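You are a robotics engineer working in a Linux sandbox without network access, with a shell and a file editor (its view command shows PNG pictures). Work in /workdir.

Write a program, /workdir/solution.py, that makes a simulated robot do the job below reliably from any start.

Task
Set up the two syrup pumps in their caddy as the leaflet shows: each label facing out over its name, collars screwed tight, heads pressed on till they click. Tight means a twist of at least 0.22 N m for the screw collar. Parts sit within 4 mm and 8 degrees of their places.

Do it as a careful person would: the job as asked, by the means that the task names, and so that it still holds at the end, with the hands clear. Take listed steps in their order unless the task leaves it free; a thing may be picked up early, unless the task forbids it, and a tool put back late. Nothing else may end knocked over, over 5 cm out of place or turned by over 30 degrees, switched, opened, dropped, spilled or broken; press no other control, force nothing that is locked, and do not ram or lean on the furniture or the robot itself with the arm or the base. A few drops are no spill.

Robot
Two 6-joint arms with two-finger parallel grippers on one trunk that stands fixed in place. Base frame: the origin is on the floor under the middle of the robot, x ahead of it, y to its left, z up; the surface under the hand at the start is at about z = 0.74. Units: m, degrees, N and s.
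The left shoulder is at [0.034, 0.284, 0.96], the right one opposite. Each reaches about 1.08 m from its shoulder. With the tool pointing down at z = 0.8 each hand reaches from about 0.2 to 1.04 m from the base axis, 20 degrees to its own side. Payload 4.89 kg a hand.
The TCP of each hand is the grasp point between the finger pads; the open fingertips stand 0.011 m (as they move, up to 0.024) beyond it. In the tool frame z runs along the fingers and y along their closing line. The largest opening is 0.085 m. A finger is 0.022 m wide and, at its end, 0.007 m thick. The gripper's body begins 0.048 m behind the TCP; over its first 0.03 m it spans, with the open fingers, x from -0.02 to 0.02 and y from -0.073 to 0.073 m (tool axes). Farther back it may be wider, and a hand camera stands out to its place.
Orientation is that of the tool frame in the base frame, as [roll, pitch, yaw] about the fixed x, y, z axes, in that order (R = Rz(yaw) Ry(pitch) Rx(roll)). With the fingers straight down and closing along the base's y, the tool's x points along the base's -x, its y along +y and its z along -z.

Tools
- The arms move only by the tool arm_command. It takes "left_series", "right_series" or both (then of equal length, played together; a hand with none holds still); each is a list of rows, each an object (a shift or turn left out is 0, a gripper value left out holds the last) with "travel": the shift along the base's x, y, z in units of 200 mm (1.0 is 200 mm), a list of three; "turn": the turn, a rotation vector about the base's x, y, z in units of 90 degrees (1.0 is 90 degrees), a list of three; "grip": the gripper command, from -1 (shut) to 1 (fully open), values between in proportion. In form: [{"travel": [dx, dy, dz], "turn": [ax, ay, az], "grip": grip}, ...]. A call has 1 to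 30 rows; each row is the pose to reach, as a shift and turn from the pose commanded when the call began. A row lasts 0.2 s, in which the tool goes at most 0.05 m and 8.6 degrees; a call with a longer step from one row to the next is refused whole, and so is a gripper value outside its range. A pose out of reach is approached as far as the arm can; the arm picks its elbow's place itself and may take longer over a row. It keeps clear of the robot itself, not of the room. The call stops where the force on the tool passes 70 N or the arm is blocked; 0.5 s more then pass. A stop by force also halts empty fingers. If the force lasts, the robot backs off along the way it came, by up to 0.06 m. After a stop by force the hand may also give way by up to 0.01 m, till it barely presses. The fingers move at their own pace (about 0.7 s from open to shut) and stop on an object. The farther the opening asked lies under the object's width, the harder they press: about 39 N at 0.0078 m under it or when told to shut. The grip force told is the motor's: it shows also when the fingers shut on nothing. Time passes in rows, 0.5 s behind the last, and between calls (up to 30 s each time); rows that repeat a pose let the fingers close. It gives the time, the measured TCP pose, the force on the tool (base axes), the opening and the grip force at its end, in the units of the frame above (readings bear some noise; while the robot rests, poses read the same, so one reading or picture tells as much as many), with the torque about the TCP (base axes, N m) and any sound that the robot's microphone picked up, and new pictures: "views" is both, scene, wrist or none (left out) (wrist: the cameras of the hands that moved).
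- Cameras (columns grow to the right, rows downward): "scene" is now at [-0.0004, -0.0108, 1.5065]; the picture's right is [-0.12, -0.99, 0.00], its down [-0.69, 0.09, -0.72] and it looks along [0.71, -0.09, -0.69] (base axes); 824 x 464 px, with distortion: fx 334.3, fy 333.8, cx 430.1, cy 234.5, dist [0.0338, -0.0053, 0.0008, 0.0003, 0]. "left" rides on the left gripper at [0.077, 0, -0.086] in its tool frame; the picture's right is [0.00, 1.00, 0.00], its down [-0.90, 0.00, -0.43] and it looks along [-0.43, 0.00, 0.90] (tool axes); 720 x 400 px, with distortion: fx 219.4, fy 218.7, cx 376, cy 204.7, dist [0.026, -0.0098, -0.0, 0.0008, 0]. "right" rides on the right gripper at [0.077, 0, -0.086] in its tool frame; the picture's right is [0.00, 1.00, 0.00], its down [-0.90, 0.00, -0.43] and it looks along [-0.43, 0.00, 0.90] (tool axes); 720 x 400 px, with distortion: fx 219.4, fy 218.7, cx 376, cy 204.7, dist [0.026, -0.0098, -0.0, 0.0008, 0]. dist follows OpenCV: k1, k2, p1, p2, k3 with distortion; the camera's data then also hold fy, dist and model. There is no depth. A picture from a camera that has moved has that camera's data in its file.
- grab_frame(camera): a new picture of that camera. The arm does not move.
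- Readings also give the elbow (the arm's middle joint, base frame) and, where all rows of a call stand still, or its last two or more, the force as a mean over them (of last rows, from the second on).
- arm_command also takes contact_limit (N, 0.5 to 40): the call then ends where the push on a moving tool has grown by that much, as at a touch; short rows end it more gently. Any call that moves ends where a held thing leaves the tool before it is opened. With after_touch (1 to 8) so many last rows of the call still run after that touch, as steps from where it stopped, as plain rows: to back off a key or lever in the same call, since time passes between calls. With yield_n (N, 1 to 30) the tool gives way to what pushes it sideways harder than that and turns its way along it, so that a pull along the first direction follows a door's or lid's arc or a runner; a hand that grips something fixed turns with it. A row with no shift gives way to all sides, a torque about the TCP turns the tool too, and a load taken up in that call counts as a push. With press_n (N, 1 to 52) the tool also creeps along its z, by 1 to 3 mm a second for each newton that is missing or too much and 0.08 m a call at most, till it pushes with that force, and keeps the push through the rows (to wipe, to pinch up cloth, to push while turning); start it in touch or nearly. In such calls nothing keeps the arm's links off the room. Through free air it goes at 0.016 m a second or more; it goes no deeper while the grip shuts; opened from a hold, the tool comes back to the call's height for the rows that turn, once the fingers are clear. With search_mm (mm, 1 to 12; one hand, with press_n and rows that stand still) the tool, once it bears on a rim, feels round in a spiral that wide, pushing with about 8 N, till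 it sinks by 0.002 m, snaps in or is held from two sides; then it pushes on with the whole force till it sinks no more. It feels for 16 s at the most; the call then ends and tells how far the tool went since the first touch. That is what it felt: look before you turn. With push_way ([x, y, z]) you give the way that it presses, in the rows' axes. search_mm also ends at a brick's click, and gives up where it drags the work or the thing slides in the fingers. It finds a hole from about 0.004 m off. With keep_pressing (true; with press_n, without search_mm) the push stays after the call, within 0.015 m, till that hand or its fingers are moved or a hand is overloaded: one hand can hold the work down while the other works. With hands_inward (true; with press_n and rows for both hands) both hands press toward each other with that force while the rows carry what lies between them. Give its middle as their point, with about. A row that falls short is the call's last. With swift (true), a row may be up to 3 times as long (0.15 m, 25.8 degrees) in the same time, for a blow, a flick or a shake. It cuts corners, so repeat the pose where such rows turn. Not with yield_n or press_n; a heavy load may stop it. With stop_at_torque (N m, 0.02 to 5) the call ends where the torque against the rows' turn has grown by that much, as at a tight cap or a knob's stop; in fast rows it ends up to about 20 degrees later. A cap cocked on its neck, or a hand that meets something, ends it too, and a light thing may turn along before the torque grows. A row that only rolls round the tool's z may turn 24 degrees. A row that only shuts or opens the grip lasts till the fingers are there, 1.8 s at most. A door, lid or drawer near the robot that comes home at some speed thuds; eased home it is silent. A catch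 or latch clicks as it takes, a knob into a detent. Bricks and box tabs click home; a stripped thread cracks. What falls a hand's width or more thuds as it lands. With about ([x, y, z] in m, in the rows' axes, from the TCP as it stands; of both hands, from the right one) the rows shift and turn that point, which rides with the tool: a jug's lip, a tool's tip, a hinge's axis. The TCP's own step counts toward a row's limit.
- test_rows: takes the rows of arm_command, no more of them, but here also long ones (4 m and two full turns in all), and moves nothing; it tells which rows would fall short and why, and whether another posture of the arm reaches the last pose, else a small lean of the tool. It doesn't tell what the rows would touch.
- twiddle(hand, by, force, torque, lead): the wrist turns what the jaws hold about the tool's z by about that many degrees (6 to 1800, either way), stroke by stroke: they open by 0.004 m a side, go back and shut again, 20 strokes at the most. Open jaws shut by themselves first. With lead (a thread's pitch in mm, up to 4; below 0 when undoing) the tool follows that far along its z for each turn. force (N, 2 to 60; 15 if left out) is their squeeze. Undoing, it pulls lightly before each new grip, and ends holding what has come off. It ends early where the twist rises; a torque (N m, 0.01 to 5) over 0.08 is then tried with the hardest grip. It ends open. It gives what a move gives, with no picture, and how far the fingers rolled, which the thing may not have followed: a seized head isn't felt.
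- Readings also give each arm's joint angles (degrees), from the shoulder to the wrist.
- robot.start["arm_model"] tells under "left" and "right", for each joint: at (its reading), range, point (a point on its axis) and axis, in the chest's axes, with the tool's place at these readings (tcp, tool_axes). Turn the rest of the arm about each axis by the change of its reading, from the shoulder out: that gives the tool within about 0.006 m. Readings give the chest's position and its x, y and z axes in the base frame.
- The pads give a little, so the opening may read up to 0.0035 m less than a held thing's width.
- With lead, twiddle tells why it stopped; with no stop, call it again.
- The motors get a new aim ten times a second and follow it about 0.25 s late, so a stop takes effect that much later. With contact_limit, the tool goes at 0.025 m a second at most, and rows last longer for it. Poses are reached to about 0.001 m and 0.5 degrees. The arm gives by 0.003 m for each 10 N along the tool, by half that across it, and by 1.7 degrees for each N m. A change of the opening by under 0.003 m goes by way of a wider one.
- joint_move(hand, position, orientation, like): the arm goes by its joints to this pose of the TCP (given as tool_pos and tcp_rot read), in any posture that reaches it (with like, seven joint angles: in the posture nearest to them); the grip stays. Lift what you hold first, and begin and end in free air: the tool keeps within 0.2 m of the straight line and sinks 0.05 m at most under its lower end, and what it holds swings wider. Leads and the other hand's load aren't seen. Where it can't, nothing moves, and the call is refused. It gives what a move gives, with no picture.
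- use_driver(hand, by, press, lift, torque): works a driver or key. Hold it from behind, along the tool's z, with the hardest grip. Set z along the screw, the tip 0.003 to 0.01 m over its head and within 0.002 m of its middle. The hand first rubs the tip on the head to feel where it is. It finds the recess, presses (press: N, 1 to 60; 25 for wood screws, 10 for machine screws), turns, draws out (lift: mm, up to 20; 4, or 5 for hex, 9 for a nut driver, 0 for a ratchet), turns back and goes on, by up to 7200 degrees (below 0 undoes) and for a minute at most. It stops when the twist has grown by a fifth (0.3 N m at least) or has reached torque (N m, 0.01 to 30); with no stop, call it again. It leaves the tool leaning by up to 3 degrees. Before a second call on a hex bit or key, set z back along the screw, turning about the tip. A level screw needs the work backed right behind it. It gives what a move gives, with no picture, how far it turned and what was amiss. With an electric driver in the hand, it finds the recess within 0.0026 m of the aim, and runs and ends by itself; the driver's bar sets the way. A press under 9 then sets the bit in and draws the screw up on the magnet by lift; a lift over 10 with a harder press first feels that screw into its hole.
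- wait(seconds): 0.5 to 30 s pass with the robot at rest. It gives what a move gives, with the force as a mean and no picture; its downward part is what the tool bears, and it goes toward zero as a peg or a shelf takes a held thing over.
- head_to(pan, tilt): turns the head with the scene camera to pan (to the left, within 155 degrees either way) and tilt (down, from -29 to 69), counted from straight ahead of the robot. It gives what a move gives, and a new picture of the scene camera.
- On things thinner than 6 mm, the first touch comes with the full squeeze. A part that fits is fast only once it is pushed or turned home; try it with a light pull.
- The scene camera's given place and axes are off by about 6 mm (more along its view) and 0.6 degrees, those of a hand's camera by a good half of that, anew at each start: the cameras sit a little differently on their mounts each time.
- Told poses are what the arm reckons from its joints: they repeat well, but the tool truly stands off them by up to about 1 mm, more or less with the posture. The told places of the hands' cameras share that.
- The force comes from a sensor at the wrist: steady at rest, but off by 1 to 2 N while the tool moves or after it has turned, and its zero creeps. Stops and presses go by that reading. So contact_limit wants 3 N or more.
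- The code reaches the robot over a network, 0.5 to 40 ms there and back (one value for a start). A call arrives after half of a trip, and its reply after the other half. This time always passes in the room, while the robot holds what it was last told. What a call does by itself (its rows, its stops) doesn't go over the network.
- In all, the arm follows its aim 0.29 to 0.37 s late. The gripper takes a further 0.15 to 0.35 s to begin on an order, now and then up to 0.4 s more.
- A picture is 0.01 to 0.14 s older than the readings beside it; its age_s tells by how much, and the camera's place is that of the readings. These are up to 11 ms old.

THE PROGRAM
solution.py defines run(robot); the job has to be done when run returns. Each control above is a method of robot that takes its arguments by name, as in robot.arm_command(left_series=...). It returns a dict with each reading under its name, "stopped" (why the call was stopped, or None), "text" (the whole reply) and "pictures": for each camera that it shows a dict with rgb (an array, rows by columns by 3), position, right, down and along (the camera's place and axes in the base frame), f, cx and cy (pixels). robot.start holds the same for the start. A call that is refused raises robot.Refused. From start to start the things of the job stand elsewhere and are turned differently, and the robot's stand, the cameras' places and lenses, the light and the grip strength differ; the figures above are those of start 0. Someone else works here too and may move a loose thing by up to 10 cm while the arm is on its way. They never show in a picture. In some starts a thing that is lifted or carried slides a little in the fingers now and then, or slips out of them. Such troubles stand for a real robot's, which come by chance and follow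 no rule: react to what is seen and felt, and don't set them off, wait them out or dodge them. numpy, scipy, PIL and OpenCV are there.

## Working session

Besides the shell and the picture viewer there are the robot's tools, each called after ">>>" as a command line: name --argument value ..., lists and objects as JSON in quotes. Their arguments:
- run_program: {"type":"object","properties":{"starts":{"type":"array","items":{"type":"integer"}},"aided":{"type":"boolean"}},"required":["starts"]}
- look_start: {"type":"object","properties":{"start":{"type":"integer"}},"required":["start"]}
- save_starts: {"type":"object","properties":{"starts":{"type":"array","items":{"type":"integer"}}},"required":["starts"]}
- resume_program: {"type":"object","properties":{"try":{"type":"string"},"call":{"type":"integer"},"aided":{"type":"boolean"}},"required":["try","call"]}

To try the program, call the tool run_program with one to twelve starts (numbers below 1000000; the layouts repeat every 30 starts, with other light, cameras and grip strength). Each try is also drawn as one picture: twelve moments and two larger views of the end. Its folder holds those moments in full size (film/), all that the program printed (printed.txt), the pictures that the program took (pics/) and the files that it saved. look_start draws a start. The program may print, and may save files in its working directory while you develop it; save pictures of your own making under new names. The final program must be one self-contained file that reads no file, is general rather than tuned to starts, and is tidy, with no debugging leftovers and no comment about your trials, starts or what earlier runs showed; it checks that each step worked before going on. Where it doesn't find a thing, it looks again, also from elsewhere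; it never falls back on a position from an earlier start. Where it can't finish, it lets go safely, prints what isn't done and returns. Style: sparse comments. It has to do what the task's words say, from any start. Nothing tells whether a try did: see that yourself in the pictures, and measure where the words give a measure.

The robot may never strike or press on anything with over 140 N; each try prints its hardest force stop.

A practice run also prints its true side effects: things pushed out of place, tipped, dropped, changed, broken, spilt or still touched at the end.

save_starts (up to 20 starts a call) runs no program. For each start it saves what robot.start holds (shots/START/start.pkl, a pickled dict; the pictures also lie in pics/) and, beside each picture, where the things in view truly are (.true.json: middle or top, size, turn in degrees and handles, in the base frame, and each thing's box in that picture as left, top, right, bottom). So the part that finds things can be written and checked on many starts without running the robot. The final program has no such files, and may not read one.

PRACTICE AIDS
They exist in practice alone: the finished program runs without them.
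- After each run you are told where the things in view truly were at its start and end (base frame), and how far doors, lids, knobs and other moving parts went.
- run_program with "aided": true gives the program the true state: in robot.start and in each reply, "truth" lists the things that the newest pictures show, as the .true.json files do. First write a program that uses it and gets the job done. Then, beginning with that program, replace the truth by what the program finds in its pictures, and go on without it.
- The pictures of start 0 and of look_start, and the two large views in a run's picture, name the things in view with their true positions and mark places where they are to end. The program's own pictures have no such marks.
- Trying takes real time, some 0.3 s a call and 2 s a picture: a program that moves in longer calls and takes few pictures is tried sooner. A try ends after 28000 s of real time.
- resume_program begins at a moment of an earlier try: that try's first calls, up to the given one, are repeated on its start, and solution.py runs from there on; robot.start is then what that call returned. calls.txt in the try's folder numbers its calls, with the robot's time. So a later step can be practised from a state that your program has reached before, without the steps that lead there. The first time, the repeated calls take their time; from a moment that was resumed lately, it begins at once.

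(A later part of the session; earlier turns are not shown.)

```bash
cd /workdir; cat src/g_table.py; cat src/b_parts.py
```

```text
# ---------------------------------------------------------------- keeping track of the table

# Poses for an overview: x, y toward the hand's own side, yaw and outward lean.
SURVEY = ((0.56, 0.33, 0, 0), (0.56, 0.09, 0, 0), (0.66, 0.02, 75, 0), (0.82, 0.05, 0, 8),
          (0.88, 0.10, 150, 24), (0.90, 0.36, 90, 18), (0.80, 0.34, 0, 4))


def leaning(hand, place, yaw, lean):
    outward = unit((place - MOUNT * mirror(hand)) * [1, 1, 0])
    return shift(place) @ spin(np.cross(outward, Z) * lean) @ pointing(yaw)


class Table:
    """Where the things are, and the arms that look at them. One arm works at a time; the other is parked."""

    def __init__(self, robot):
        self.arms = {hand: Arm(robot, hand) for hand in HANDS}
        self.arm = self.arms["left"]
        self.things, self.lost, self.clutter, self.carving = [], [], [], Clutter()
        self.edge, self.pockets = AREA[0, 0], POCKETS

    def one(self, kind):
        return next(thing for thing in self.things if thing.kind == kind)

    def others(self, *things):
        return [thing for thing in self.things if thing not in things]

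    def loose(self, *kinds):
        return [thing for thing in self.things if thing.kind in (kinds or FITTINGS) and not thing.support]

    def load(self, thing):
        """All that has been fitted onto a thing."""
        return [each for part in self.things if part.support is thing for each in (part, *self.load(part))]

    def room(self, hand, *without):
        idle = [Thing("hand", arm.parking, gripper(85)[-3:]) for arm in self.arms.values() if arm.hand != hand]
        return Room(self.others(*without) + self.clutter + idle)

    def rooms(self, *without):
        return {hand: self.room(hand, *without) for hand in HANDS}

    def travel(self, hand, pose, opening=None):
        if self.arm.hand != hand:
            self.park()
        arm = self.arm = self.arms[hand]
        trip = hand, arm.aim, pose, laden(max(arm.opening, opening or 0), arm.part, arm.hold), self.room(hand)
        if arm.part:
            path = low_route(*trip, carry(arm.hold, arm.part.middle), self.edge) or route(*trip)
        else:
            path = route(*trip) or detour(*trip)
        if not path:
            raise NoWay(f"the {hand} hand has no clear way")
        arm.play(path, [opening])

    def park(self):
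        self.travel(self.arm.hand, self.arm.parking)

    def survey(self):
        views = []
        for hand in sorted(HANDS, key=lambda hand: hand != self.arm.hand)[:1 if self.arm.part else 2]:
            for x, y, yaw, lean in SURVEY:
                with contextlib.suppress(NoWay):
                    self.travel(hand, leaning(hand, np.array([x, y * SIDE[hand], 1.01]), -SIDE[hand] * yaw, lean))
                    views.append(self.arm.look())
        return views

    def look_from(self, point, heading, distance=0.13):
        """A picture of the point from that side of it, in a list that is empty where no camera gets there."""
        eye = np.r_[(point + spin(Z * heading)[:3, 0] * distance)[:2], 1.08]
        options = []
        for arm in [self.arm] if self.arm.part else self.arms.values():
            poses = np.array([leaning(arm.hand, eye, yaw, lean) @ shift(-CAMERA[:3, 3])
                              for yaw in range(0, 360, 20) for lean in (0, 15, 30)])
            sight = unit((inv(poses @ CAMERA) @ np.r_[point, 1])[:, :3])
            costs = (strain(arm.hand, poses, 0, arm.opening, self.room(arm.hand)) + 0.7 * (arm is not self.arm)
                     + 3 * ramp(np.abs(sight[:, 0]), 0.2, 0.8) ** 2 + 3 * ramp(np.abs(sight[:, 1] + 0.2), 0.1, 0.45) ** 2)
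            options += [(cost, arm.hand, pose) for cost, pose in zip(costs, poses) if cost < 3]
        for _, hand, pose in sorted(options, key=lambda option: option[0])[:5]:
            with contextlib.suppress(NoWay):
                self.travel(hand, pose)
                return [self.arm.look()]
        return []

    def look_round(self, thing):
        point = np.r_[thing.centre[:2], TABLE]
        return [view for heading in (180, 90, 0, 270) for view in self.look_from(point, heading, 0.11)]

    def explore(self):
        """Finds everything from the start."""
        views = {hand: [arm.view()] for hand, arm in self.arms.items()}
        self.park()
        self.arm = self.arms["right"]
        for view in self.survey():
            views[min(HANDS, key=lambda hand: distance_from(hand, view.tool[:3, 3]))].append(view)
        for hand, arm in self.arms.items():
            arm.mount = find_mount(views[hand])
            for view in views[hand]:
                view.mount = arm.mount
        views = views["right"] + views["left"]
        for kind in RESTS:
            count = COUNTS.get(kind, 1)
            found = [thing for score, thing in search(kind, RESTS[kind][:1], views, self.things, 4 * count) if score > 0.5]
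            self.things += found[:count]
            self.lost += [Thing(kind, None) for _ in range(count - len(found))]
        self.edge = table_edge(views, self.things)
        self.carve(views)
        for thing in self.things:
            self.read(thing, views)

    def carve(self, views):
        for view in views:
            self.carving.add(view, self.things)
        self.clutter = self.carving.boxes(self.things, self.edge)

    def read(self, thing, views):
        """Finds the label of a bottle or the names on the caddy."""
        views, others = list(views), self.others(thing)
        if thing.kind == "caddy" and not self.load(thing):
            for aside in (0, 50, -50):
                if abs(plate_vote(thing, views, others)) < 0.15:
                    views += self.look_from(thing.centre, yaw_of(thing.pose) - 90 + aside)
            self.pockets = dict(zip(POCKETS, list(POCKETS.values())[::-1 if plate_vote(thing, views, others) < -0.05 else 1]))
        if thing.kind in POCKETS and not thing.toppled:
            votes = label_votes(thing, views, others)
            for side in np.argsort(-votes):
                if votes.max() < 0.15 and np.sort(votes)[-2] > -0.3:
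                    views += self.look_from(thing.centre, yaw_of(thing.pose) - 90 + 90 * side)
                    votes = label_votes(thing, views, others)
            thing.pose = thing.pose @ spin(Z * 90 * votes.argmax())

    def look(self):
        """A picture from where the hand is, which has to show the things nearby in their places."""
        view, missing = self.arm.look(), []
        for thing in self.things:
            if thing.support or thing.kind == "leaflet" or thing.doubts > 1 or norm(view.eye - thing.centre) > 0.33:
                continue
            others = self.others(thing)
            points = carry(thing.pose, np.concatenate([solid.skin for solid in thing.outlined]))
            if view.sees(points + unit(view.eye - points) * MM, thing, others).mean() > 0.3:
                _, quality, seen = fit(thing, [view], others, sliding(thing, 2), 6)
                missing += [thing] * bool(seen > 10 and quality < 0.3 * USUAL[thing.kind])
        if missing:
            raise Astray(f"the {missing[0].kind} is not where it was", *missing)
        return view

    def refit(self, things, views, ways, least=0.45, reach=10):
        """Corrects the poses of things that move as one; False where the views don't show them there."""
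        first = things[0]
        group, quality, _ = fit(as_one(things), views, self.others(*things), ways, reach)
        if quality < least * min(USUAL[thing.kind] for thing in things):
            return False
        change = group.pose @ inv(first.pose)
        for thing in {*things, *self.load(first)}:
            thing.pose = change @ thing.pose
        return True

    def expect(self, thing, view, mm=3.0):
        """Corrects the pose of a thing on the table, which the view has to show unless a search has just found it there."""
        if not self.refit([thing], [view], sliding(thing, mm), 0.55, 10 + 4 * (mm > 3)) and not thing.doubts:
            raise Astray(f"the {thing.kind} does not show where it should be", thing)

    def spot(self, thing, views):
        """The score of the best sighting of a thing, and the thing as it is seen there."""
        load = self.load(thing)
        found = views and search(thing.kind, RESTS[thing.kind], views, self.others(thing, *self.lost, *load),
                                 solids=load and as_one([thing, *load]).solids, fallen=thing.kind in FITTINGS)
        return (found[0][0] * (1.3 if load else 1), found[0][1]) if found else (0.0, None)

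    def find(self, thing):
        """Looks round the thing's last place, then all over the table, and closely at what turns up."""
        views = [] if thing.pose is None else self.look_round(thing)
        score, found = self.spot(thing, views)
        if score < 0.62 or norm((found.centre - thing.centre)[:2]) > 0.16:
            if score < 0.62:
                views += self.survey()
                found = self.spot(thing, views)[1]
            views += self.look_round(found) if found else []
            score, found = self.spot(thing, views)
        if score < 0.55:
            self.things = self.things if self.load(thing) else self.others(thing)
            return False
        if thing.pose is not None:
            thing.doubts = (thing.doubts + 1) * (norm(found.centre - thing.centre) < 0.004)
            thing.home &= norm(found.centre - thing.centre) < 0.02
            for part in self.load(thing):
                part.pose = found.pose @ inv(thing.pose) @ part.pose
        thing.pose, thing.support = found.pose, found.support
        self.things = self.others(thing) + [thing]
        self.carve(views)
        self.read(thing, views)
        return True

    def find_lost(self):
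        while self.lost:
            self.find(self.lost[0])
            self.lost.pop(0)

    def need(self, kind):
        """The loose things of a kind, looked for again where none is known."""
        if not self.loose(kind) and not self.find(Thing(kind, None)):
            raise Trouble(f"the {kind} is nowhere to be seen")
        return self.loose(kind)


# ---------------------------------------------------------------- shapes

MM = 0.001


def at(x=0.0, y=0.0, z=0.0):
    return shift(np.array([x, y, z]) * MM)


class Solid:
    """Convex piece: a rounded rectangle drawn out along z, perhaps tapering. Sizes in mm."""

    def __init__(self, colour, width, depth, low, high, frame=at(), corner=0.0, taper=(1, 1)):
        self.colour, self.corner = colour, corner * MM
        self.half = np.array([width, depth, high - low]) * MM / 2
        self.pose = frame @ at(z=(low + high) / 2)
        outline = []
        for quarter, sign in enumerate([(1, 1), (-1, 1), (-1, -1), (1, -1)]):
            for angle in np.radians(90 * quarter + np.linspace(0, 90, 7 if corner else 1)):
                outline.append(sign * (self.half[:2] - self.corner)
                               + self.corner * np.array([np.cos(angle), np.sin(angle)]))
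        outline = np.array(outline)
        outline = outline[norm(outline - np.roll(outline, 1, 0)) > 1e-6]
        foot, top = (carry(self.pose, np.c_[outline * scale, np.full(len(outline), end * self.half[2])])
                     for scale, end in zip(taper, (-1, 1)))
        self.corners = np.r_[foot, top]
        sides = unit(np.cross(np.roll(foot, -1, 0) - foot, top - foot))
        up = np.tile(self.pose[:3, 2], (len(foot), 1))
        self.normals = np.r_[sides, -up[:1], up[:1]]
        self.offsets = (self.normals * np.r_[foot, foot[:1], top[:1]]).sum(1)

        starts, ends = np.r_[foot, foot, top], np.r_[top, np.roll(foot, -1, 0), np.roll(top, -1, 0)]
        counts = np.maximum(1, np.round(norm(ends - starts) / 0.004)).astype(int)
        index = np.repeat(np.arange(len(counts)), counts)
        steps = ((ends - starts) / counts[:, None])[index]
        middles = starts[index] + steps * (np.concatenate([np.arange(c) for c in counts])[:, None] + 0.5)
        # For each bit of edge: its middle, its extent and the normals of the two faces that meet there.
        self.edges = np.stack([middles, steps, np.r_[sides, sides, sides][index],
                               np.r_[np.roll(sides, 1, 0), -up, up][index]], 1)

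    def skin(self):
        """Points spread over the surface."""
        spacing = np.clip(self.half.min(), 0.006, 0.012)
        axes = [np.linspace(-h, h, int(np.ceil(2 * h / spacing)) + 1) for h in self.half]
        points = np.stack(np.meshgrid(*axes), -1).reshape(-1, 3)
        points = points[(np.abs(points) > self.half - 1e-9).any(1)]
        core = np.clip(points[:, :2], self.corner - self.half[:2], self.half[:2] - self.corner)
        rest = points[:, :2] - core
        points[:, :2] = core + unit(rest) * np.minimum(norm(rest), self.corner)[:, None]
        return carry(self.pose, points)

    def moved(self, pose):
        twin = copy.copy(self)
        twin.skin, twin.corners, twin.pose = carry(pose, self.skin), carry(pose, self.corners), pose @ self.pose
        twin.normals, twin.edges = self.normals @ pose[:3, :3].T, self.edges @ pose[:3, :3].T
        twin.offsets = self.offsets + twin.normals @ pose[:3, 3]
        twin.edges[:, 0] += pose[:3, 3]
        return twin


def outside(local, half, corner):
    """Signed distance of points from a solid, in its own frame."""
    def joined(a, b):
        return np.sqrt(np.maximum(a, 0) ** 2 + np.maximum(b, 0) ** 2) + np.minimum(np.maximum(a, b), 0)

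    x, y, z = (np.abs(local[..., k]) - half[..., k] for k in range(3))
    return joined(joined(x + corner, y + corner) - corner, z)


def rod(colour, diameter, low, high, frame=at(), taper=(1, 1)):
    return Solid(colour, diameter, diameter, low, high, frame, diameter / 2, taper)


def bar(colour, width, thickness, start, end, corner=0.0):
    """Solid between two points (y, z)."""
    dy, dz = np.subtract(end, start)
    frame = at(0, *start) @ spin(X * np.degrees(np.arctan2(-dy, dz)))
    return Solid(colour, width, thickness, 0, np.hypot(dy, dz), frame, corner)


def pocket_walls(x):
    return [Solid("steel", 63.6, 2.5, 8, 45, at(x, 30) @ spin(Z * turn) @ at(y=30.55)) for turn in (0, 90, 180, 270)]


def bottle(colour):
    return [Solid(colour, 53.6, 53.6, 88.9, 89, corner=11), Solid("syrup", 53, 53, 3, 88.6, corner=11),
            Solid("glass", 56, 56, 0, 100, corner=12), rod("glass", 46, 100, 110), rod("glass", 31, 110, 132)]


SYRUPS = {"lime": "green", "mango": "orange"}
TOPPLED = {kind: [Solid(colour, 53.4, 53.4, 2.8, 89, corner=11), rod("grey", 31, 110, 132)] for kind, colour in SYRUPS.items()}
# Glass and syrup show no edges that can be relied on.
SHAPES = {
    "caddy": [Solid("steel", 183, 138, 0, 8), *pocket_walls(-50), *pocket_walls(50),
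              Solid("steel", 171.5, 2.5, 8, 13, at(y=-61.75)),
              *[Solid("steel", 2.5, 60.5, 8, 13, at(x, -30.25)) for x in (-84.5, 84.5)]],
    "catcher": [Solid("black", 160, 53.6, 0, 16.6, corner=6.5)],
    **{kind: bottle(colour) for kind, colour in SYRUPS.items()},
    "barrel": [rod("grey", 7.6, 0.5, 3, taper=(0.5, 1)), rod("grey", 7.6, 3, 64),
               rod("grey", 21, 64, 72.5, taper=(0.36, 1)), rod("grey", 21, 72.5, 134), rod("hole", 16.5, 133.9, 134.1),
               rod("grey", 30, 118, 121)],
    "plunger": [rod("steel", 12, 1, 32), rod("blue", 14.4, 32, 48), rod("blue", 10, 48, 91.3)],
    "collar": [rod("gold", 40, 0, 19), rod("gold", 29, 19, 32.6), rod("hole", 11.4, 32.5, 32.7)],
    "head": [rod("black", 30, 0, 22.5), rod("black", 30, 22.5, 24, taper=(1, 0.9)),
             bar("black", 7.5, 7.5, (-14, 17), (-49.3, 17), 3.75),
             bar("black", 7.5, 7.5, (-49.3, 17), (-58, 9.5), 3.75)],
    "stand": [Solid("steel", 70, 250, 0, 5), *[rod("steel", 21.4, 5, 44.5, at(y=y)) for y in (-93, -31)],
              *[rod("steel", 29, 5, 126, at(y=y)) for y in (31, 93)],
              *[rod("hole", 22.5, 125.9, 126.1, at(y=y)) for y in (31, 93)]],
    "leaflet": [bar("white", 420, 3, (-95, 0), (54, 265)), Solid("glass", 420, 180, 0, 15, at(y=5)),
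                Solid("glass", 420, 130, 0, 85, at(y=30))],
}


@functools.lru_cache(None)
def gripper(opening_mm):
    """The hand in the tool frame: four pieces for the fingers, then links, body, camera and wrist."""
    half, tip = opening_mm / 2, fingertip(opening_mm * MM) / MM
    knee = np.array([55, -63.5]) + np.array([7, -23.5]) * opening_mm * MM / FULL_OPENING
    solids = []
    for side in (-1, 1):
        solids[:0] = [Solid("hand", 22, 7, tip - 37.5, tip, at(y=side * (half + 3.5))),
                      Solid("hand", 15, 6, tip - 45, tip - 8, at(y=side * (half + 10)))]
        solids += [bar("hand", 39, 14, (side * 13, -77), (side * (half + 10), tip - 41)),
                   bar("hand", 27, 13, (side * knee[0], knee[1]), (side * (half + 25), tip - 46))]
    return solids + [Solid("hand", 24, 40, -62, -48), Solid("hand", 75, 85, -150, -62, corner=37),
                     Solid("camera", 70, 60, -135, -75, at(x=78), corner=15), rod("camera", 95, -290, -150)]


class Thing:
    """Something on the table; a part that has been fitted knows what it sits on."""

    def __init__(self, kind, pose, solids=None):
        self.kind, self.pose, self.solids = kind, pose, solids or SHAPES[kind]
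        self.support, self.home, self.doubts, self.tried = None, False, 0, []
        corners = np.concatenate([solid.corners for solid in self.solids])
        self.middle = (corners.min(0) + corners.max(0)) / 2
        self.radius = norm(corners - self.middle).max()

    @property
    def centre(self):
        return carry(self.pose, self.middle)

    @property
    def toppled(self):
        return self.kind in SYRUPS and bool(tilt_of(self.pose) > 35)

    @property
    def outlined(self):
        return TOPPLED[self.kind] if self.toppled else [s for s in self.solids if s.colour not in ("glass", "syrup")]

    def moved(self, pose):
        twin = copy.copy(self)
        twin.pose = pose
        return twin

    def distance(self, points):
        return np.min([outside(carry(inv(self.pose @ solid.pose), points), solid.half, solid.corner)
                       for solid in self.solids], 0)


def as_one(things):
    first = things[0]
    return Thing(first.kind, first.pose,
                 [solid.moved(inv(first.pose) @ thing.pose) for thing in things for solid in thing.solids])
```

```bash
cd /workdir; cat src/f_arm.py; cat src/d_search.py; cat src/dev_log.py
```

```text
# ---------------------------------------------------------------- moving

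class Astray(Trouble):
    """Things are not where they were thought to be."""

    def __init__(self, reason, *things):
        super().__init__(reason)
        self.things = things


class Arm:
    """One arm: the pose last commanded, the newest readings and what its hand holds."""

    def __init__(self, robot, hand):
        self.robot, self.hand, self.reply = robot, hand, robot.start
        self.aim, self.mount = self.pose, CAMERA
        self.parking = shift([0.42, 0.57 * SIDE[hand], 1.1]) @ DOWN
        self.part = self.hold = self.first_hold = self.width = None
        self.sounds = ""

    def reading(self, name):
        return np.array(self.reply[f"{self.hand}_{name}"], float)

    @property
    def pose(self):
        turn = Rotation.from_euler("xyz", self.reading("tcp_rot"), degrees=True)
        return shift(self.reading("tool_pos")) @ spin(turn.as_rotvec(degrees=True))

    @property
    def opening(self):
        return float(np.clip(self.reading("finger_gap"), 0, FULL_OPENING))

    @property
    def held(self):
        return self.part and self.part.moved(self.pose @ self.hold)

    @property
    def clicked(self):
        return "snap" in self.sounds or "click" in self.sounds

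    def row(self, pose, opening):
        row = {"travel": ((pose[:3, 3] - self.aim[:3, 3]) / 0.2).tolist(),
               "turn": (turn_between(self.aim, pose) / 90).tolist()}
        if opening is not None:
            row["grip"] = float(np.clip(2 * opening / FULL_OPENING - 1, -1, 1))
        return row

    def play(self, poses, openings=(), **options):
        """Goes through the poses, the first of them with these openings. True where a limit asked for ended it."""
        steps = list(itertools.zip_longest(poses, openings))
        for first in range(0, len(steps), 22):
            some = steps[first:first + 22]
            way = [self.aim] + [pose for pose, _ in some]
            try:
                self.reply = self.robot.arm_command(**{f"{self.hand}_series": [self.row(*step) for step in some]}, **options)
            except self.robot.Refused as refusal:
                raise Trouble(str(refusal)) from refusal
            stop = self.reply["stopped"]
            self.sounds += str(self.reply.get("heard") or "")
            self.follow(way, stop)
            if self.part and self.opening < self.width - 0.005:
                part, self.part = self.held, None
                raise Astray(f"the {part.kind} slipped out of the fingers", part)
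            if "out of reach" in self.reply["text"]:
                self.aim = self.pose
                raise Trouble(f"the {self.hand} hand fell short")
            if stop and "asked" not in stop:
                raise Trouble(stop)
            if stop:
                return True
        return False

    def follow(self, way, stop):
        """Keeps track of the commanded pose, which the rows count from."""
        now = self.pose
        self.aim = way[-1]
        if stop and "on the row's line" in stop:
            self.aim = min((pose for a, b in zip(way, way[1:]) for pose in line(a, b, 0.0002, 0.2)),
                           key=lambda pose: np.hypot(apart(pose, now), norm(turn_between(pose, now)) * MM))
        elif stop:
            self.aim = now
        if apart(self.aim, now) > 0.015 or norm(turn_between(self.aim, now)) > 4:
            self.aim = now

    def move(self, pose, step=0.02, degrees=6.0):
        self.play(line(self.aim, pose, step, degrees))

    def feel(self, pose, step, force=4.0):
        """Goes straight to the pose; True where it touched something on the way."""
        return self.play(line(self.aim, pose, step), contact_limit=force)

    def grip(self, opening):
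        self.play([self.aim] * 2, [opening])

    def look(self):
        """A picture from the hand, which has to be in free air."""
        self.play([self.aim], views="wrist")
        self.aim = blend(self.aim, self.pose, 0.3)
        return self.view()

    def view(self):
        return View(self.reply["pictures"][self.hand], self.pose, self.mount, self.opening, self.held)

    def take(self, part, grasp):
        """Shuts the fingers on the part; False where they find nothing of its width."""
        self.grip(0)
        if abs(self.opening - grasp.width) > 0.004:
            return False
        # The pads centre and square the part along their closing line only.
        error = inv(self.pose) @ part.pose @ grasp.pose
        self.hold = shift(error[:3, 3] * [1, 0, 1]) @ spin(turn_between(at(), error) * Y) @ inv(grasp.pose)
        self.part, self.width, self.first_hold = part, self.opening, self.hold
        return True

    def let_go(self):
        part, self.part = self.held, None
        self.grip(self.width + SLACK)
        return part

    def twist(self, point):
        """Torque on the hand about the upright axis through the point."""
        return (self.reading("wrist_torque") + np.cross(self.pose[:3, 3] - point, self.reading("force")))[2]


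# ---------------------------------------------------------------- finding things

CELL = 0.002
AREA = np.array([[0.40, -0.64], [1.20, 0.64]])
UPRIGHT = at()
# How a thing can lie: its pose, the yaws to try, and the colours to look for, each at its height (mm).
RESTS = {
    "leaflet": [(UPRIGHT, range(-106, -73, 2), [("white", 6), ("steel", 3)])],
    "stand": [(UPRIGHT, range(0, 360, 3), [("hole", 126), ("steel", 3)])],
    "caddy": [(UPRIGHT, range(0, 360, 3), [("steel", 44.5), ("steel", 6)])],
    **{kind: [(UPRIGHT, range(0, 90, 6), [(colour, 88.95)]),
              (at(z=28) @ spin(X * 90), range(0, 360, 6), [(colour, 45), ("steel", 40)])] for kind, colour in SYRUPS.items()},
    "catcher": [(UPRIGHT, range(0, 180, 4), [("black", 10)])],
    "plunger": [(at(z=6), [0], [("blue", 75)]), (at(z=7) @ spin(X * 90), range(0, 360, 6), [("blue", 7)])],
    "collar": [(UPRIGHT, [0], [("gold", 16)]), (at(z=33) @ spin(X * 180), [0], [("gold", 22)]),
               (at(z=20) @ spin(X * 90), range(0, 360, 15), [("gold", 20)])],
    "head": [(pose, range(0, 360, 8), [("black", height), ("steel", height + 1)]) for pose, height in (
        (UPRIGHT, 19), (at(z=24) @ spin(Y * 180), 8),
        (at(z=15) @ spin(X * 11) @ spin(Y * 90), 11), (at(z=15) @ spin(X * 11) @ spin(-Y * 90), 11))],
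    "barrel": [(at(z=4) @ spin(X * 84.7), range(0, 360, 4), [("ivory", 10), ("pale", 10), ("steel", 9)])],
}
ANY_WAY = freedom((X, 3), (Y, 3), (Z, 6), (X, 6, ON_THE_SPOT), (Y, 6, ON_THE_SPOT), (Z, 3, ON_THE_SPOT))
COUNTS = {"plunger": 2, "collar": 2, "head": 2, "barrel": 2}
# The share of its outline that a thing in plain sight usually shows.
USUAL = {"leaflet": 0.4, "stand": 0.65, "caddy": 0.62, "lime": 0.38, "mango": 0.42, "catcher": 0.62, "plunger": 0.7,
         "collar": 0.58, "head": 0.7, "barrel": 0.6}


def from_above(view, image, height, cell=CELL):
    """The image as it falls on a level plane; rows run along x, columns along y."""
    plane = np.array([[0, cell, AREA[0, 0]], [cell, 0, AREA[0, 1]], [0, 0, height], [0, 0, 1]])
    rows, columns = np.round((AREA[1] - AREA[0]) / cell).astype(int)
    onto = view.lens @ inv(view.pose)[:3] @ plane
    flat = cv2.warpPerspective(image.astype(np.float32), onto, (columns, rows),
                               flags=cv2.INTER_LINEAR | cv2.WARP_INVERSE_MAP)
    return flat * (np.add.outer(onto[2, 1] * np.arange(rows), onto[2, 0] * np.arange(columns)) + onto[2, 2] > 0.03)


def edge_directions(image):
    """Edges as vectors of the doubled angle, all clear ones of about the same length."""
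    slope = cv2.Sobel(image, cv2.CV_32F, 0, 1) + 1j * cv2.Sobel(image, cv2.CV_32F, 1, 0)
    doubled = slope ** 2 / (np.abs(slope) ** 2 + 80.0 ** 2)
    return np.array([doubled.real, doubled.imag], np.float32)


def plan_view(views, colour, height, known):
    """What the views agree on at this height: the colour, or for bare steel the edges."""
    tall = [Thing("", thing.pose, [solid]) for thing in known for solid in thing.solids
            if solid.colour != "glass" and carry(thing.pose, solid.corners)[:, 2].max() > height + 0.012]
    total = count = 0
    for view in views:
        shown = from_above(view, view.free & ~view.cover(tall + view.held, 1), height) > 0.99
        if colour == "steel":
            layers = edge_directions(from_above(view, view.rgb[..., 1], height))
        else:
            layers = from_above(view, likeness(colour, view.rgb.astype(np.float32)), height)[None]
        total, count = total + layers * shown, count + shown
    usual = total.sum() / max(count.sum(), 1) * (colour != "steel")
    plan = ((total - count * usual) / (count + 0.5)).astype(np.float32)
    if colour in ("ivory", "pale"):
        # Glare on the table is pale too, but wider than a part.
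        plan[0] = cv2.morphologyEx(plan[0], cv2.MORPH_TOPHAT, np.ones((19, 19), np.uint8))
    return plan


def stencil(thing, colour, height):
    """What plan_view shows of a thing whose centre is at the origin."""
    span = int((thing.radius + 0.012) / CELL)
    x, y = np.mgrid[-span:span + 1, -span:span + 1] * CELL
    if colour in ("hole", "blue", "green", "orange"):
        thing = Thing("", thing.pose, [solid for solid in thing.outlined if solid.colour == colour])
    distance = np.min([thing.distance(np.dstack([x, y, 0 * x + height + dz])) for dz in (-0.004, 0, 0.004)], 0)
    if colour == "steel":
        return np.float32(ramp(distance, 0.0015, -0.001) * 150)
    inner = distance <= 1e-6
    ring = ndimage.binary_dilation(inner, iterations=5) & ~ndimage.binary_dilation(inner)
    return np.float32(inner / inner.sum() - ring / ring.sum())


def guesses(kind, rest, level, views, known):
    """Likely poses of a thing that rests so many mm over the table, best first, with their scores."""
    pose, yaws, looks = rest
    pose = shift(-Thing(kind, pose).centre * [1, 1, 0]) @ pose
    plans = [plan_view(views, colour, TABLE + (level + height) * MM, known) for colour, height in looks]
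    patterns = [stencil(Thing(kind, pose), colour, height * MM) for colour, height in looks]
    (rows, columns), span = plans[0].shape[1:], len(patterns[0]) // 2
    size = [fft.next_fast_len(length + span, True) for length in (rows, columns)]
    spectra = [fft.rfft2(plan, size) for plan in plans]

    def agreement(yaw):
        product = 0
        for (colour, _), pattern, spectrum in zip(looks, patterns, spectra):
            turned = cv2.warpAffine(pattern, cv2.getRotationMatrix2D((span, span), yaw + 180.0, 1), pattern.shape)
            kernels = edge_directions(turned) if colour == "steel" else turned[None]
            product = product + (spectrum * fft.rfft2(kernels * (2 / np.abs(kernels).sum()), size)).sum(0)
        return fft.irfft2(product / len(looks), size)[span:span + rows, span:span + columns]

    found = []
    for sector in np.array_split(yaws, 1 + (yaws[-1] - yaws[0]) // 120):
        scores = np.array([agreement(yaw) for yaw in sector])
        best = scores.max(0)
        for row, column in np.argwhere((best == ndimage.maximum_filter(best, 15)) & (best > 0.08)):
            place = AREA[0] + np.array([row, column]) * CELL
            yaw = sector[scores[:, row, column].argmax()]
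            found.append((best[row, column], on_table(*place, yaw) @ at(z=level) @ pose))
    return sorted(found, key=lambda guess: -guess[0])


def sliding(thing, mm=3.0):
    return freedom((X, mm), (Y, mm), (Z, np.degrees(mm * MM / thing.radius), ON_THE_SPOT))


def lying(thing):
    """The freedom of a thing on the table; one on its side may have an end on something."""
    if tilt_of(thing.pose) < 20 or thing.toppled:
        return sliding(thing)
    return np.c_[sliding(thing), freedom((Z, 3), (unit(np.cross(Z, thing.pose[:3, 2])), 3, ON_THE_SPOT))]


def nearest_views(thing, views, count=8):
    views = [view for view in views if view.shows(carry(thing.pose, thing.solids[0].corners)).any()]
    return sorted(views, key=lambda view: norm(view.eye - thing.centre))[:count]


def overlaps(thing, others):
    points = carry(thing.pose, [thing.middle, thing.solids[-1].pose[:3, 3]])
    twins = [other for other in others if other.kind == thing.kind and abs(other.pose[:3, 2] @ thing.pose[:3, 2]) > 0.95]
    return (any(other.distance(points).min() < -0.001 or norm(other.centre - thing.centre) < 0.012 for other in others)
            or any(twin.distance(points + Z * (twin.centre - thing.centre)).min() < 0 for twin in twins))


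def search(kind, rests, views, known, tries=6, solids=None, fallen=False):
    """The things of this kind that the views seem to show, best first, with their scores. Fallen ones may lie on others."""
    results = []
    for rest, level in itertools.product(rests, (0, 25)[:1 + fallen]):
        things = ((score, Thing(kind, pose, solids)) for score, pose in guesses(kind, rest, level, views, known)
                  if kind != "leaflet" or (pose[0, 3] > 0.85 and abs(pose[1, 3]) < 0.35))
        for score, thing in itertools.islice(((s, t) for s, t in things if not overlaps(t, known)), tries):
            near = nearest_views(thing, views)
            fits = [] if level else [(1.0, *fit(thing, near, known, lying(thing), 7))]
            if fallen:
                for _ in range(3):
                    thing, quality, seen = fit(thing, near, known, ANY_WAY, 12)
                sunk = max(0.0, -headroom(thing.solids, thing.pose[None])[0])
                fits += [(0.93, thing.moved(raised(thing.pose, sunk)), quality, seen)] * bool(sunk < 0.008)
            results += [(trust * np.sqrt(score * quality) * seen / (seen + 5) / USUAL[kind], thing)
                        for trust, thing, quality, seen in fits if quality > 0.55 * USUAL[kind]]
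    kept = []
    for result in sorted(results, key=lambda result: -result[0]):
        if not overlaps(result[1], known + [other[1] for other in kept]):
            kept.append(result)
    return kept


def face_colours(thing, frame, patches, views, others):
    """For each view of a face that looks along -y of the frame: its worth, and the pixels of each patch (x, z in mm)."""
    points = np.array([[(x, 0, z) for x in np.linspace(*across, 9) for z in np.linspace(*up, 5)]
                       for across, up in patches])
    points = carry(thing.pose @ frame, points * MM)
    for view in views:
        sight = view.eye - points.mean((0, 1))
        facing = unit(sight) @ -(thing.pose @ frame)[:3, 1]
        if facing < 0.2:
            continue
        shown = view.sees(points, thing, others)
        if shown.mean(1).min() > 0.4:
            pixels = sample(view.rgb, view.project(points))
            yield min(facing * (0.25 / norm(sight)) ** 2, 1.0), [rgb[keep] for rgb, keep in zip(pixels, shown)]


def label_votes(bottle, views, others):
    """For each side of a bottle, how clearly it shows a pale field over a vivid band (below 0: it does not)."""
    votes = []
    for turn in (0, 90, 180, 270):
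        total = worth = 0.0
        for weight, patches in face_colours(bottle, spin(Z * turn) @ at(y=-28.2),
                                            [((-17, 17), (58, 84)), ((-17, 17), (44, 51))], views, others):
            field, band = (np.mean(1 - (rgb.min(1) + 4) / (rgb.max(1) + 4)) for rgb in patches)
            total, worth = total + weight * np.clip((band - field - 0.15) / 0.15, -1, 1), worth + weight
        votes.append(total / (worth + 0.2))
    return np.array(votes)


def plate_vote(caddy, views, others):
    """Above 0 where the green name plate is the left one."""
    total = 0.0
    for side in (-1, 1):
        for weight, (rgb,) in face_colours(caddy, at(50 * side, -2.2), [((-23, 23), (30, 41))], views, others):
            total += side * weight * (likeness("orange", rgb) - likeness("green", rgb)).mean()
    return total


def table_edge(views, known):
    """Where the coloured floor ends and the table begins, along x."""
    rows = plan_view(views, "vivid", TABLE, known)[0, :, 200:-200].mean(1)
    return AREA[0, 0] + CELL * np.argmax(np.cumsum(rows[:130] - 0.25 - np.median(rows[130:])))


class Clutter:
    """The coloured things that are no part of the job, carved out of space picture by picture."""

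    CELL, HEIGHTS = 0.006, np.arange(0.01, 0.125, 0.01)

    def __init__(self):
        self.x, self.y = np.meshgrid(*(low + self.CELL * np.arange(round((high - low) / self.CELL))
                                       for low, high in AREA.T), indexing="ij")
        self.seen, self.filled = np.zeros((2, len(self.HEIGHTS), *self.x.shape))

    def add(self, view, known):
        vivid = likeness("vivid", cv2.GaussianBlur(view.rgb, (0, 0), 1.5).astype(np.float32))
        free = view.free & ~view.cover(known + view.held, 4)
        for seen, filled, height in zip(self.seen, self.filled, TABLE + self.HEIGHTS):
            shown = from_above(view, free, height, self.CELL) > 0.99
            seen += shown
            filled += shown * from_above(view, vivid, height, self.CELL)

    def boxes(self, known, edge):
        x, y = self.x, self.y
        room = np.min([thing.distance(np.dstack([x, y, 0 * x + TABLE + 0.01])) for thing in known], 0)
        open_table = (x > edge + 0.01) & (np.abs(y) < 0.53) & (room > 0.015)
        tops = np.zeros(x.shape)
        for seen, filled, height in zip(self.seen, self.filled, self.HEIGHTS):
            rooted = ndimage.maximum_filter(tops, 5) > height - 0.035
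            tops[(seen - filled < np.minimum(0.25 * seen, 2.5)) & (seen > 2) & rooted & open_table] = height
        labels = ndimage.label(ndimage.binary_opening(tops > 0.015, np.ones((2, 2))))[0]
        blocks = labels * 10000 + x // 0.055 * 100 + y // 0.055
        boxes = []
        for block in np.unique(blocks[labels > 0]):
            for low, high in ((0, 0.065), (0.065, 1)):
                cells = (blocks == block) & (labels > 0) & (tops > low) & (tops < high)
                if cells.any():
                    middle, size, yaw = cv2.minAreaRect(np.float32(np.c_[x[cells], y[cells]] / MM))
                    boxes.append(Thing("clutter", on_table(*np.multiply(middle, MM), yaw),
                                       [Solid("glass", size[0] + 12, size[1] + 12, 0, tops[cells].max() / MM + 3)]))
        return boxes


# ---- development only
import pickle, sys, time, traceback
_KIND={'syrup caddy':'caddy','drip catcher':'catcher','lime syrup bottle':'lime','mango syrup bottle':'mango','pump barrel':'barrel','pump plunger':'plunger','screw collar':'collar','pump head':'head','drying stand':'stand','syrup pump leaflet':'leaflet'}
_MID={'caddy':(0,0,22.5),'catcher':(0,0,8.5),'lime':(0,0,66),'mango':(0,0,66),'barrel':(0,0,67),'plunger':(0,0,46),'collar':(0,0,16.5),'head':(0,-23,12),'stand':(0,0,63),'leaflet':(0,0,132.5)}
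np.set_printoptions(precision=1, suppress=True, linewidth=200)


class Logged:
    def __init__(self, robot, save=True):
        self.robot, self.start, self.Refused, self.n, self.truth, self.clock = robot, robot.start, robot.Refused, 0, [], 0
        self.known, self.job, self.drops, self.rng = {}, None, collections.Counter(), np.random.default_rng(int(1e4 * sum(robot.start["left_tool_pos"])) + SEED)
        self.out = open("log.pkl", "wb") if save else None
        self.text = open("trace.txt", "w") if save else sys.stdout
        self.note("start", {}, robot.start)

    def say(self, *a):
        print(self.n, *a, file=self.text, flush=True)

    def note(self, name, args, reply):
        self.truth = reply.get("truth") or self.truth
        for kind in _MID:
            self.known[kind] = [t for t in reply.get("truth") or [] if _KIND.get(t["name"]) == kind] or self.known.get(kind, [])
        self.clock = reply.get("clock", self.clock)
        if self.out:
            reply = dict(reply)
            reply["pictures"] = {k: dict(p, rgb=cv2.imencode(".png", p["rgb"])[1]) for k, p in (reply.get("pictures") or {}).items()}
            pickle.dump((name, args, reply), self.out); self.out.flush()

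    def __getattr__(self, name):
        def call(**args):
            r = getattr(self.robot, name)(**args)
            self.n += 1
            self.note(name, args, r)
            h = "left" if "left_series" in args or args.get("hand") == "left" else "right"
            if name != "grab_frame":
                who = [f.name for f in traceback.extract_stack(limit=5)[:-1] if f.name not in ("play", "traced")][-2:]
                self.say("  .", "/".join(who), h[0], r["clock"], np.array(r[h + "_tool_pos"]) * 1000, "F", np.array(r[h + "_force"]), "T", r[h + "_wrist_torque"], "g", round(r[h + "_finger_gap"] * 1000, 1), r[h + "_finger_force"], r.get("heard") or "", (r["stopped"] or "")[28:60])
            return r
        return call


def _trace(log):
    G = globals()
    fit0 = G["fit"]

    def fit(thing, views, *a):
        out, q, seen = fit0(thing, views, *a)
        who = sys._getframe(1).f_code.co_name
        if who != "search" and (who != "look" or q < 0.45 * USUAL[thing.kind]):
            c = carry(out.pose, np.array(_MID[thing.kind]) * MM)
            T = [t for t in log.truth if _KIND.get(t["name"]) == thing.kind]
            t = T and min(T, key=lambda t: norm(c - t["centre"]))
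            log.say("  fit", who, thing.kind, f"q {q:.2f} seen {seen:.0f} moved", (out.centre - thing.centre) * 1000, turn_between(thing.pose, out.pose),
                    *(("err", (c - t["centre"]) * 1000, f"yaw {wrap(yaw_of(out.pose) - t['yaw']):.0f} tilt {tilt_of(out.pose):.1f}/{t['tilt']}") if t else ()))
        return out, q, seen
    G["fit"] = fit
    search0 = G["search"]

    def search(kind, *a, **k):
        r = search0(kind, *a, **k)
        log.say("  search", kind, [(round(s, 2), (t.centre * 1000).round().tolist(), round(tilt_of(t.pose))) for s, t in [(float(s), t) for s, t in r[:3]]])
        if k: log.say("  truly", [(np.round(np.array(t["centre"]) * 1000).tolist(), t["tilt"], t["yaw"]) for t in log.known.get(kind, [])], "yaw", r and round(yaw_of(r[0][1].pose)), "axis", r and r[0][1].pose[:3, 2])
        return r
    G["search"] = search

    play0 = Arm.play

    def play(self, poses, openings=(), **options):
        kind = self.part and self.part.kind
        if kind and sys._getframe(1).f_code.co_name == "travel" and len(poses) > 4 and log.drops[kind] < DROPS.get(kind, 0):
            log.drops[kind] += 1
            play0(self, poses[:log.rng.integers(1, len(poses))], openings)
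            if kind in POCKETS and log.rng.random() < TOPPLE:
                for _ in range(20):
                    goal = spin_about(self.aim[:3, 3], spin(Z * log.rng.uniform(0, 360))[:3, 0] * 38) @ self.aim
                    if not np.isnan(solve_arm(self.hand, goal)[0]).any():
                        play0(self, line(self.aim, goal)); break
            log.say("DROP", kind, self.held.centre * 1000)
            play0(self, [self.aim] * 3, [min(self.width + (0.05 if kind in POCKETS else 0.02), 0.085)])
            play0(self, line(self.aim, raised(self.aim, 0.03)))
            play0(self, [self.aim] * 2, [0])
        return play0(self, poses, openings, **options)
    Arm.play = play

    def wrap_method(name):
        f = getattr(Job, name)

        def traced(self, *a, **k):
            show = lambda x: f"{x.kind}@{x.pose is not None and (x.centre * 1000).round()}" if isinstance(x, Thing) else f"{x.hand} {x.cost:.1f} tilt {180 - tilt_of(x.grasp.pose):.0f}" if isinstance(x, Move) else x if isinstance(x, str) else ""
            log.say(name.upper(), *map(show, a), f"t={log.clock}")
            if name in ("advance", "find") and log.out:
                for arm in self.arms.values(): arm.robot = None
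                twin = copy.copy(self); twin.carving = None
                pickle.dump(_plain(twin), open(f"{'state' if name == 'advance' else 'find'}{log.n}.pkl", "wb"))
                for arm in self.arms.values(): arm.robot = log
            try:
                return f(self, *a, **k)
            except Trouble as e:
                if name == "advance": log.say("TROUBLE", e)
                raise
        setattr(Job, name, traced)
    for name in ("advance", "grasp", "insert", "put_down", "screw", "find"):
        if hasattr(Job, name): wrap_method(name)


def _plain(job):
    T = job.things + [t for t in job.lost if t not in job.things] + [a.part for a in job.arms.values() if a.part]
    ix = lambda t: T.index(t) if t in T else None
    return dict(things=[(t.kind, t.pose, ix(t.support), t.home, t in job.things, t in job.lost) for t in T], edge=job.edge, hand=job.arm.hand,
                clutter=[(b.pose, b.solids[0].half * 2000) for b in job.clutter],
                arms={h: (a.aim, a.mount, ix(a.part), a.hold, a.width) for h, a in job.arms.items()})


def _restore(job, S):
    T = [Thing(t[0], t[1]) for t in S["things"]]
    for t, s in zip(T, S["things"]): t.support, t.home = None if s[2] is None else T[s[2]], s[3]
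    job.things, job.lost = ([t for t, s in zip(T, S["things"]) if s[k]] for k in (4, 5))
    job.edge, job.arm = S["edge"], job.arms[S["hand"]]
    job.clutter = [Thing("clutter", p, [Solid("glass", s[0], s[1], 0, s[2])]) for p, s in S["clutter"]]
    for h, a in job.arms.items():
        a.aim, a.mount, k, a.hold, a.width = S["arms"][h]; a.part = None if k is None else T[k]; a.first_hold = a.hold


_run, RESUME = run, None
DROPS, TOPPLE, SEED, LAST = dict(plunger=1, collar=1, head=1), 0.0, 0, 11


def run(robot, save=True):
    log = Logged(robot, save)
    _trace(log)
    if RESUME: Job.explore = lambda self: _restore(self, pickle.loads(RESUME))
    del STEPS[LAST:]
    t0 = time.process_time()
    _run(log)
    log.say(f"END t={log.clock} cpu={time.process_time() - t0:.0f}")
```

```bash
cd /workdir; cat ed.py tt.sh w8.py w9.py; sed -n 1,200p sim.py; ls runs | tail -30
```

```text
def sub(p,*pairs):
    p='/workdir/src/'+[f for f in __import__('os').listdir('/workdir/src') if f.startswith(p+'_')][0] if len(p)==1 else p
    s=open(p).read()
    for a,b in zip(pairs[::2],pairs[1::2]):
        if isinstance(a,tuple):
            i=s.index(a[0]); j=s.index(a[1],i+1) if a[1] else len(s); s=s[:i]+b+s[j:]
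        else:
            assert s.count(a)==1,(s.count(a),a); s=s.replace(a,b)
    open(p,'w').write(s)
# usage: tt.sh run from to [grep -v pattern]
awk -v a=$2 -v b=$3 '$1>=a && $1<=b' /workdir/runs/$1/trace.txt | grep -v "${4:-zzzz}" | sed 's/  */ /g; s/check_hold/hold/; s/fit refit/re/; s/moved //; s/fit //; s/\[ /[/g; s/ \]/]/g; s/: the force on the tool change.*/ TOUCH/' | cut -c1-170
from dev import *
def state(f):
    S=pickle.load(open(f,'rb')); T=[Thing(t[0],t[1]) for t in S['things'] if t[4]]
    return S['edge'],T,[Thing("clutter", p, [Solid("glass", s[0], s[1], 0, s[2])]) for p, s in S["clutter"]]
def last(run,pre='state'): return max(glob.glob(f'runs/{run}/{pre}*.pkl'),key=lambda f:int(f.split(pre)[-1][:-4]))
if __name__=='__main__':
    ims=[]
    for s in (61,69,25):
        e,T,B=state(last(f'017_start{s}')); m=next(t for t in T if t.kind=='mango'); ims.append(plan_pic(T+B,str(s),400))
        rooms={h:Room([t for t in T if t is not m]+B) for h in HANDS}
        P=picks_of(m,GRASPS['mango']+SPARE_GRASPS['mango'],rooms)
        print(s,m.centre,m.pose[:3,2],len(P),[(p.hand,round(p.cost,1),p.grasp.width) for p in P[:3]],[distance_from(h,m.centre) for h in HANDS])
    mont(ims,cols=3)
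from sim import *
import w8
for s in (61,69,25):
    S=pickle.load(open(w8.last(f'017_start{s}'),'rb'))
    T=[Thing(t[0],t[1]) for t in S['things']]
    for t,x in zip(T,S['things']): t.support,t.home=None if x[2] is None else T[x[2]],x[3]
    R=Fake(); R.out=[]; J=Sim(R); J.world=S['edge'],T,[Thing("clutter", p, [Solid("glass", s[0], s[1], 0, s[2])]) for p, s in S["clutter"]]
    Job.work.__globals__['print']=lambda *a: R.out.append('['+str(a[0])+']'); del STEPS[3:]
    J.work(); sys.stdout.write(' '.join(k for k,_ in itertools.groupby(R.out))[:200]+'\n')
"""Decision logic on a kinematic stand-in."""
from dev import *
class Fake:
    class Refused(Exception): pass
    def __init__(s):
        s.p={h:shift([.42,.57*SIDE[h],1.1])@DOWN for h in HANDS}; s.g={h:.085 for h in HANDS}; s.t=0; s.start=s.rep(); s.bad=0
    def rep(s):
        r=dict(stopped=getattr(s,'stop',None),heard='snap',text='')
        for h in HANDS: r.update({h+'_tool_pos':s.p[h][:3,3],h+'_tcp_rot':Rotation.from_matrix(s.p[h][:3,:3]).as_euler('xyz',degrees=True),h+'_finger_gap':s.g[h],h+'_force':[0,0,0],h+'_wrist_torque':[0,0,s.t]})
        return r
    def arm_command(s,**k):
        for h in HANDS:
            p0=s.p[h]
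            for r in k.get(h+'_series',[]):
                q=spin(np.array(r['turn'])*90)@p0; q[:3,3]=p0[:3,3]+np.array(r['travel'])*.2; m=3 if k.get('swift') else 1
                assert apart(q,s.p[h])<=.05*m and norm(turn_between(q,s.p[h]))<=8.6*m,(apart(q,s.p[h]),norm(turn_between(q,s.p[h])))
                if np.isnan(solve_arm(h,q)[0]).any():
                    f=sys._getframe(2); f=f.f_back if f.f_code.co_name in('move','feel') else f; s.out.append('UNREACH:'+f.f_code.co_name) if not s.out or 'UNR' not in s.out[-1] else 0
                s.p[h]=q; s.t+=.2
                if 'grip' in r: s.g[h]=(r['grip']+1)*.0425 if r['grip']>-1 else s.w
        s.t+=.5; s.stop='asked' if 'stop_at_torque' in k else None; return s.rep()
Arm.look=lambda s: type('V',(),{})()
class Sim(Job):
    def explore(s): s.edge,s.things,s.clutter=s.world
    def look(s): return s.arm.look()
    def refit(s,*a): return True
    def check_hold(s): pass
    def read(s,*a): pass
    def find(s,t): return True
    def lower(s,seat): s.arm.move(seat@inv(s.arm.hold)); return True
    def inspect(s,*a): return True
    def grasp(s,part,move):
        R=s.arm.robot; R.w=move.grasp.width; R.out.append(f'{part.kind[:3]}:{move.hand[0]}{move.cost:.1f}'+(f'/{180-tilt_of(move.grasp.pose):.0f}' if tilt_of(move.grasp.pose)<179 else '')); super().grasp(part,move)
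    def put_down(s,*a): s.arm.robot.out.append('DOWN' if a else 'DOWN?'); super().put_down(*a)
def go(i,seed=None):
    R=Fake(); R.out=[]; J=Sim(R); J.world=W=world(i); t0=time.time()
    if seed is not None:
        rng=np.random.default_rng(seed*100+i)
        for t in W[1]:
            if t.kind in FITTINGS and t.kind!='plunger' and rng.random()<.5:
                for _ in range(20):
                    P=shift(spin(Z*rng.uniform(0,360))[:3,0]*rng.uniform(.03,.1))@spin_about(t.centre,Z*rng.uniform(-30,30))@t.pose; c=t.moved(P).centre
                    if Room([o for o in W[1] if o is not t]+W[2]).clearance(t.solids,P[None])[0]>.01 and c[0]>W[0]+.04 and min(distance_from(h,c) for h in HANDS)<1.0: t.pose=P; break
    c0=next(t for t in W[1] if t.kind=='caddy').pose
    Job.work.__globals__['print']=lambda *a: R.out.append('['+str(a[0])+']')
    try: J.work()
    except Trouble as e: R.out.append('CRASH '+str(e))
    c1=J.one('caddy').pose
    return J,R,f'{i:2d} '+('FAIL ' if J.open_steps() else '')+(f'DRAG{apart(c0,c1)*1000:.0f}/{turn_between(c0,c1)[2]:.0f} ' if c0 is not c1 else '')+' '.join(k for k,_ in itertools.groupby(R.out))+f' {R.t:.0f}s cpu{time.time()-t0:.0f}'
if __name__=='__main__':
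    for i in map(int,sys.argv[1:]): print(go(i)[2],flush=True)
014_start24
014_start25
014_start7
015_start24
015_start25
015_start60
015_start61
015_start62
015_start63
015_start64
015_start65
015_start68
015_start69
015_start75
015_start87
016_start0
017_start24
017_start25
017_start61
017_start62
017_start65
017_start66
017_start69
017_start78
018_start31
018_start32
018_start33
018_start34
018_start35
018_start39
```

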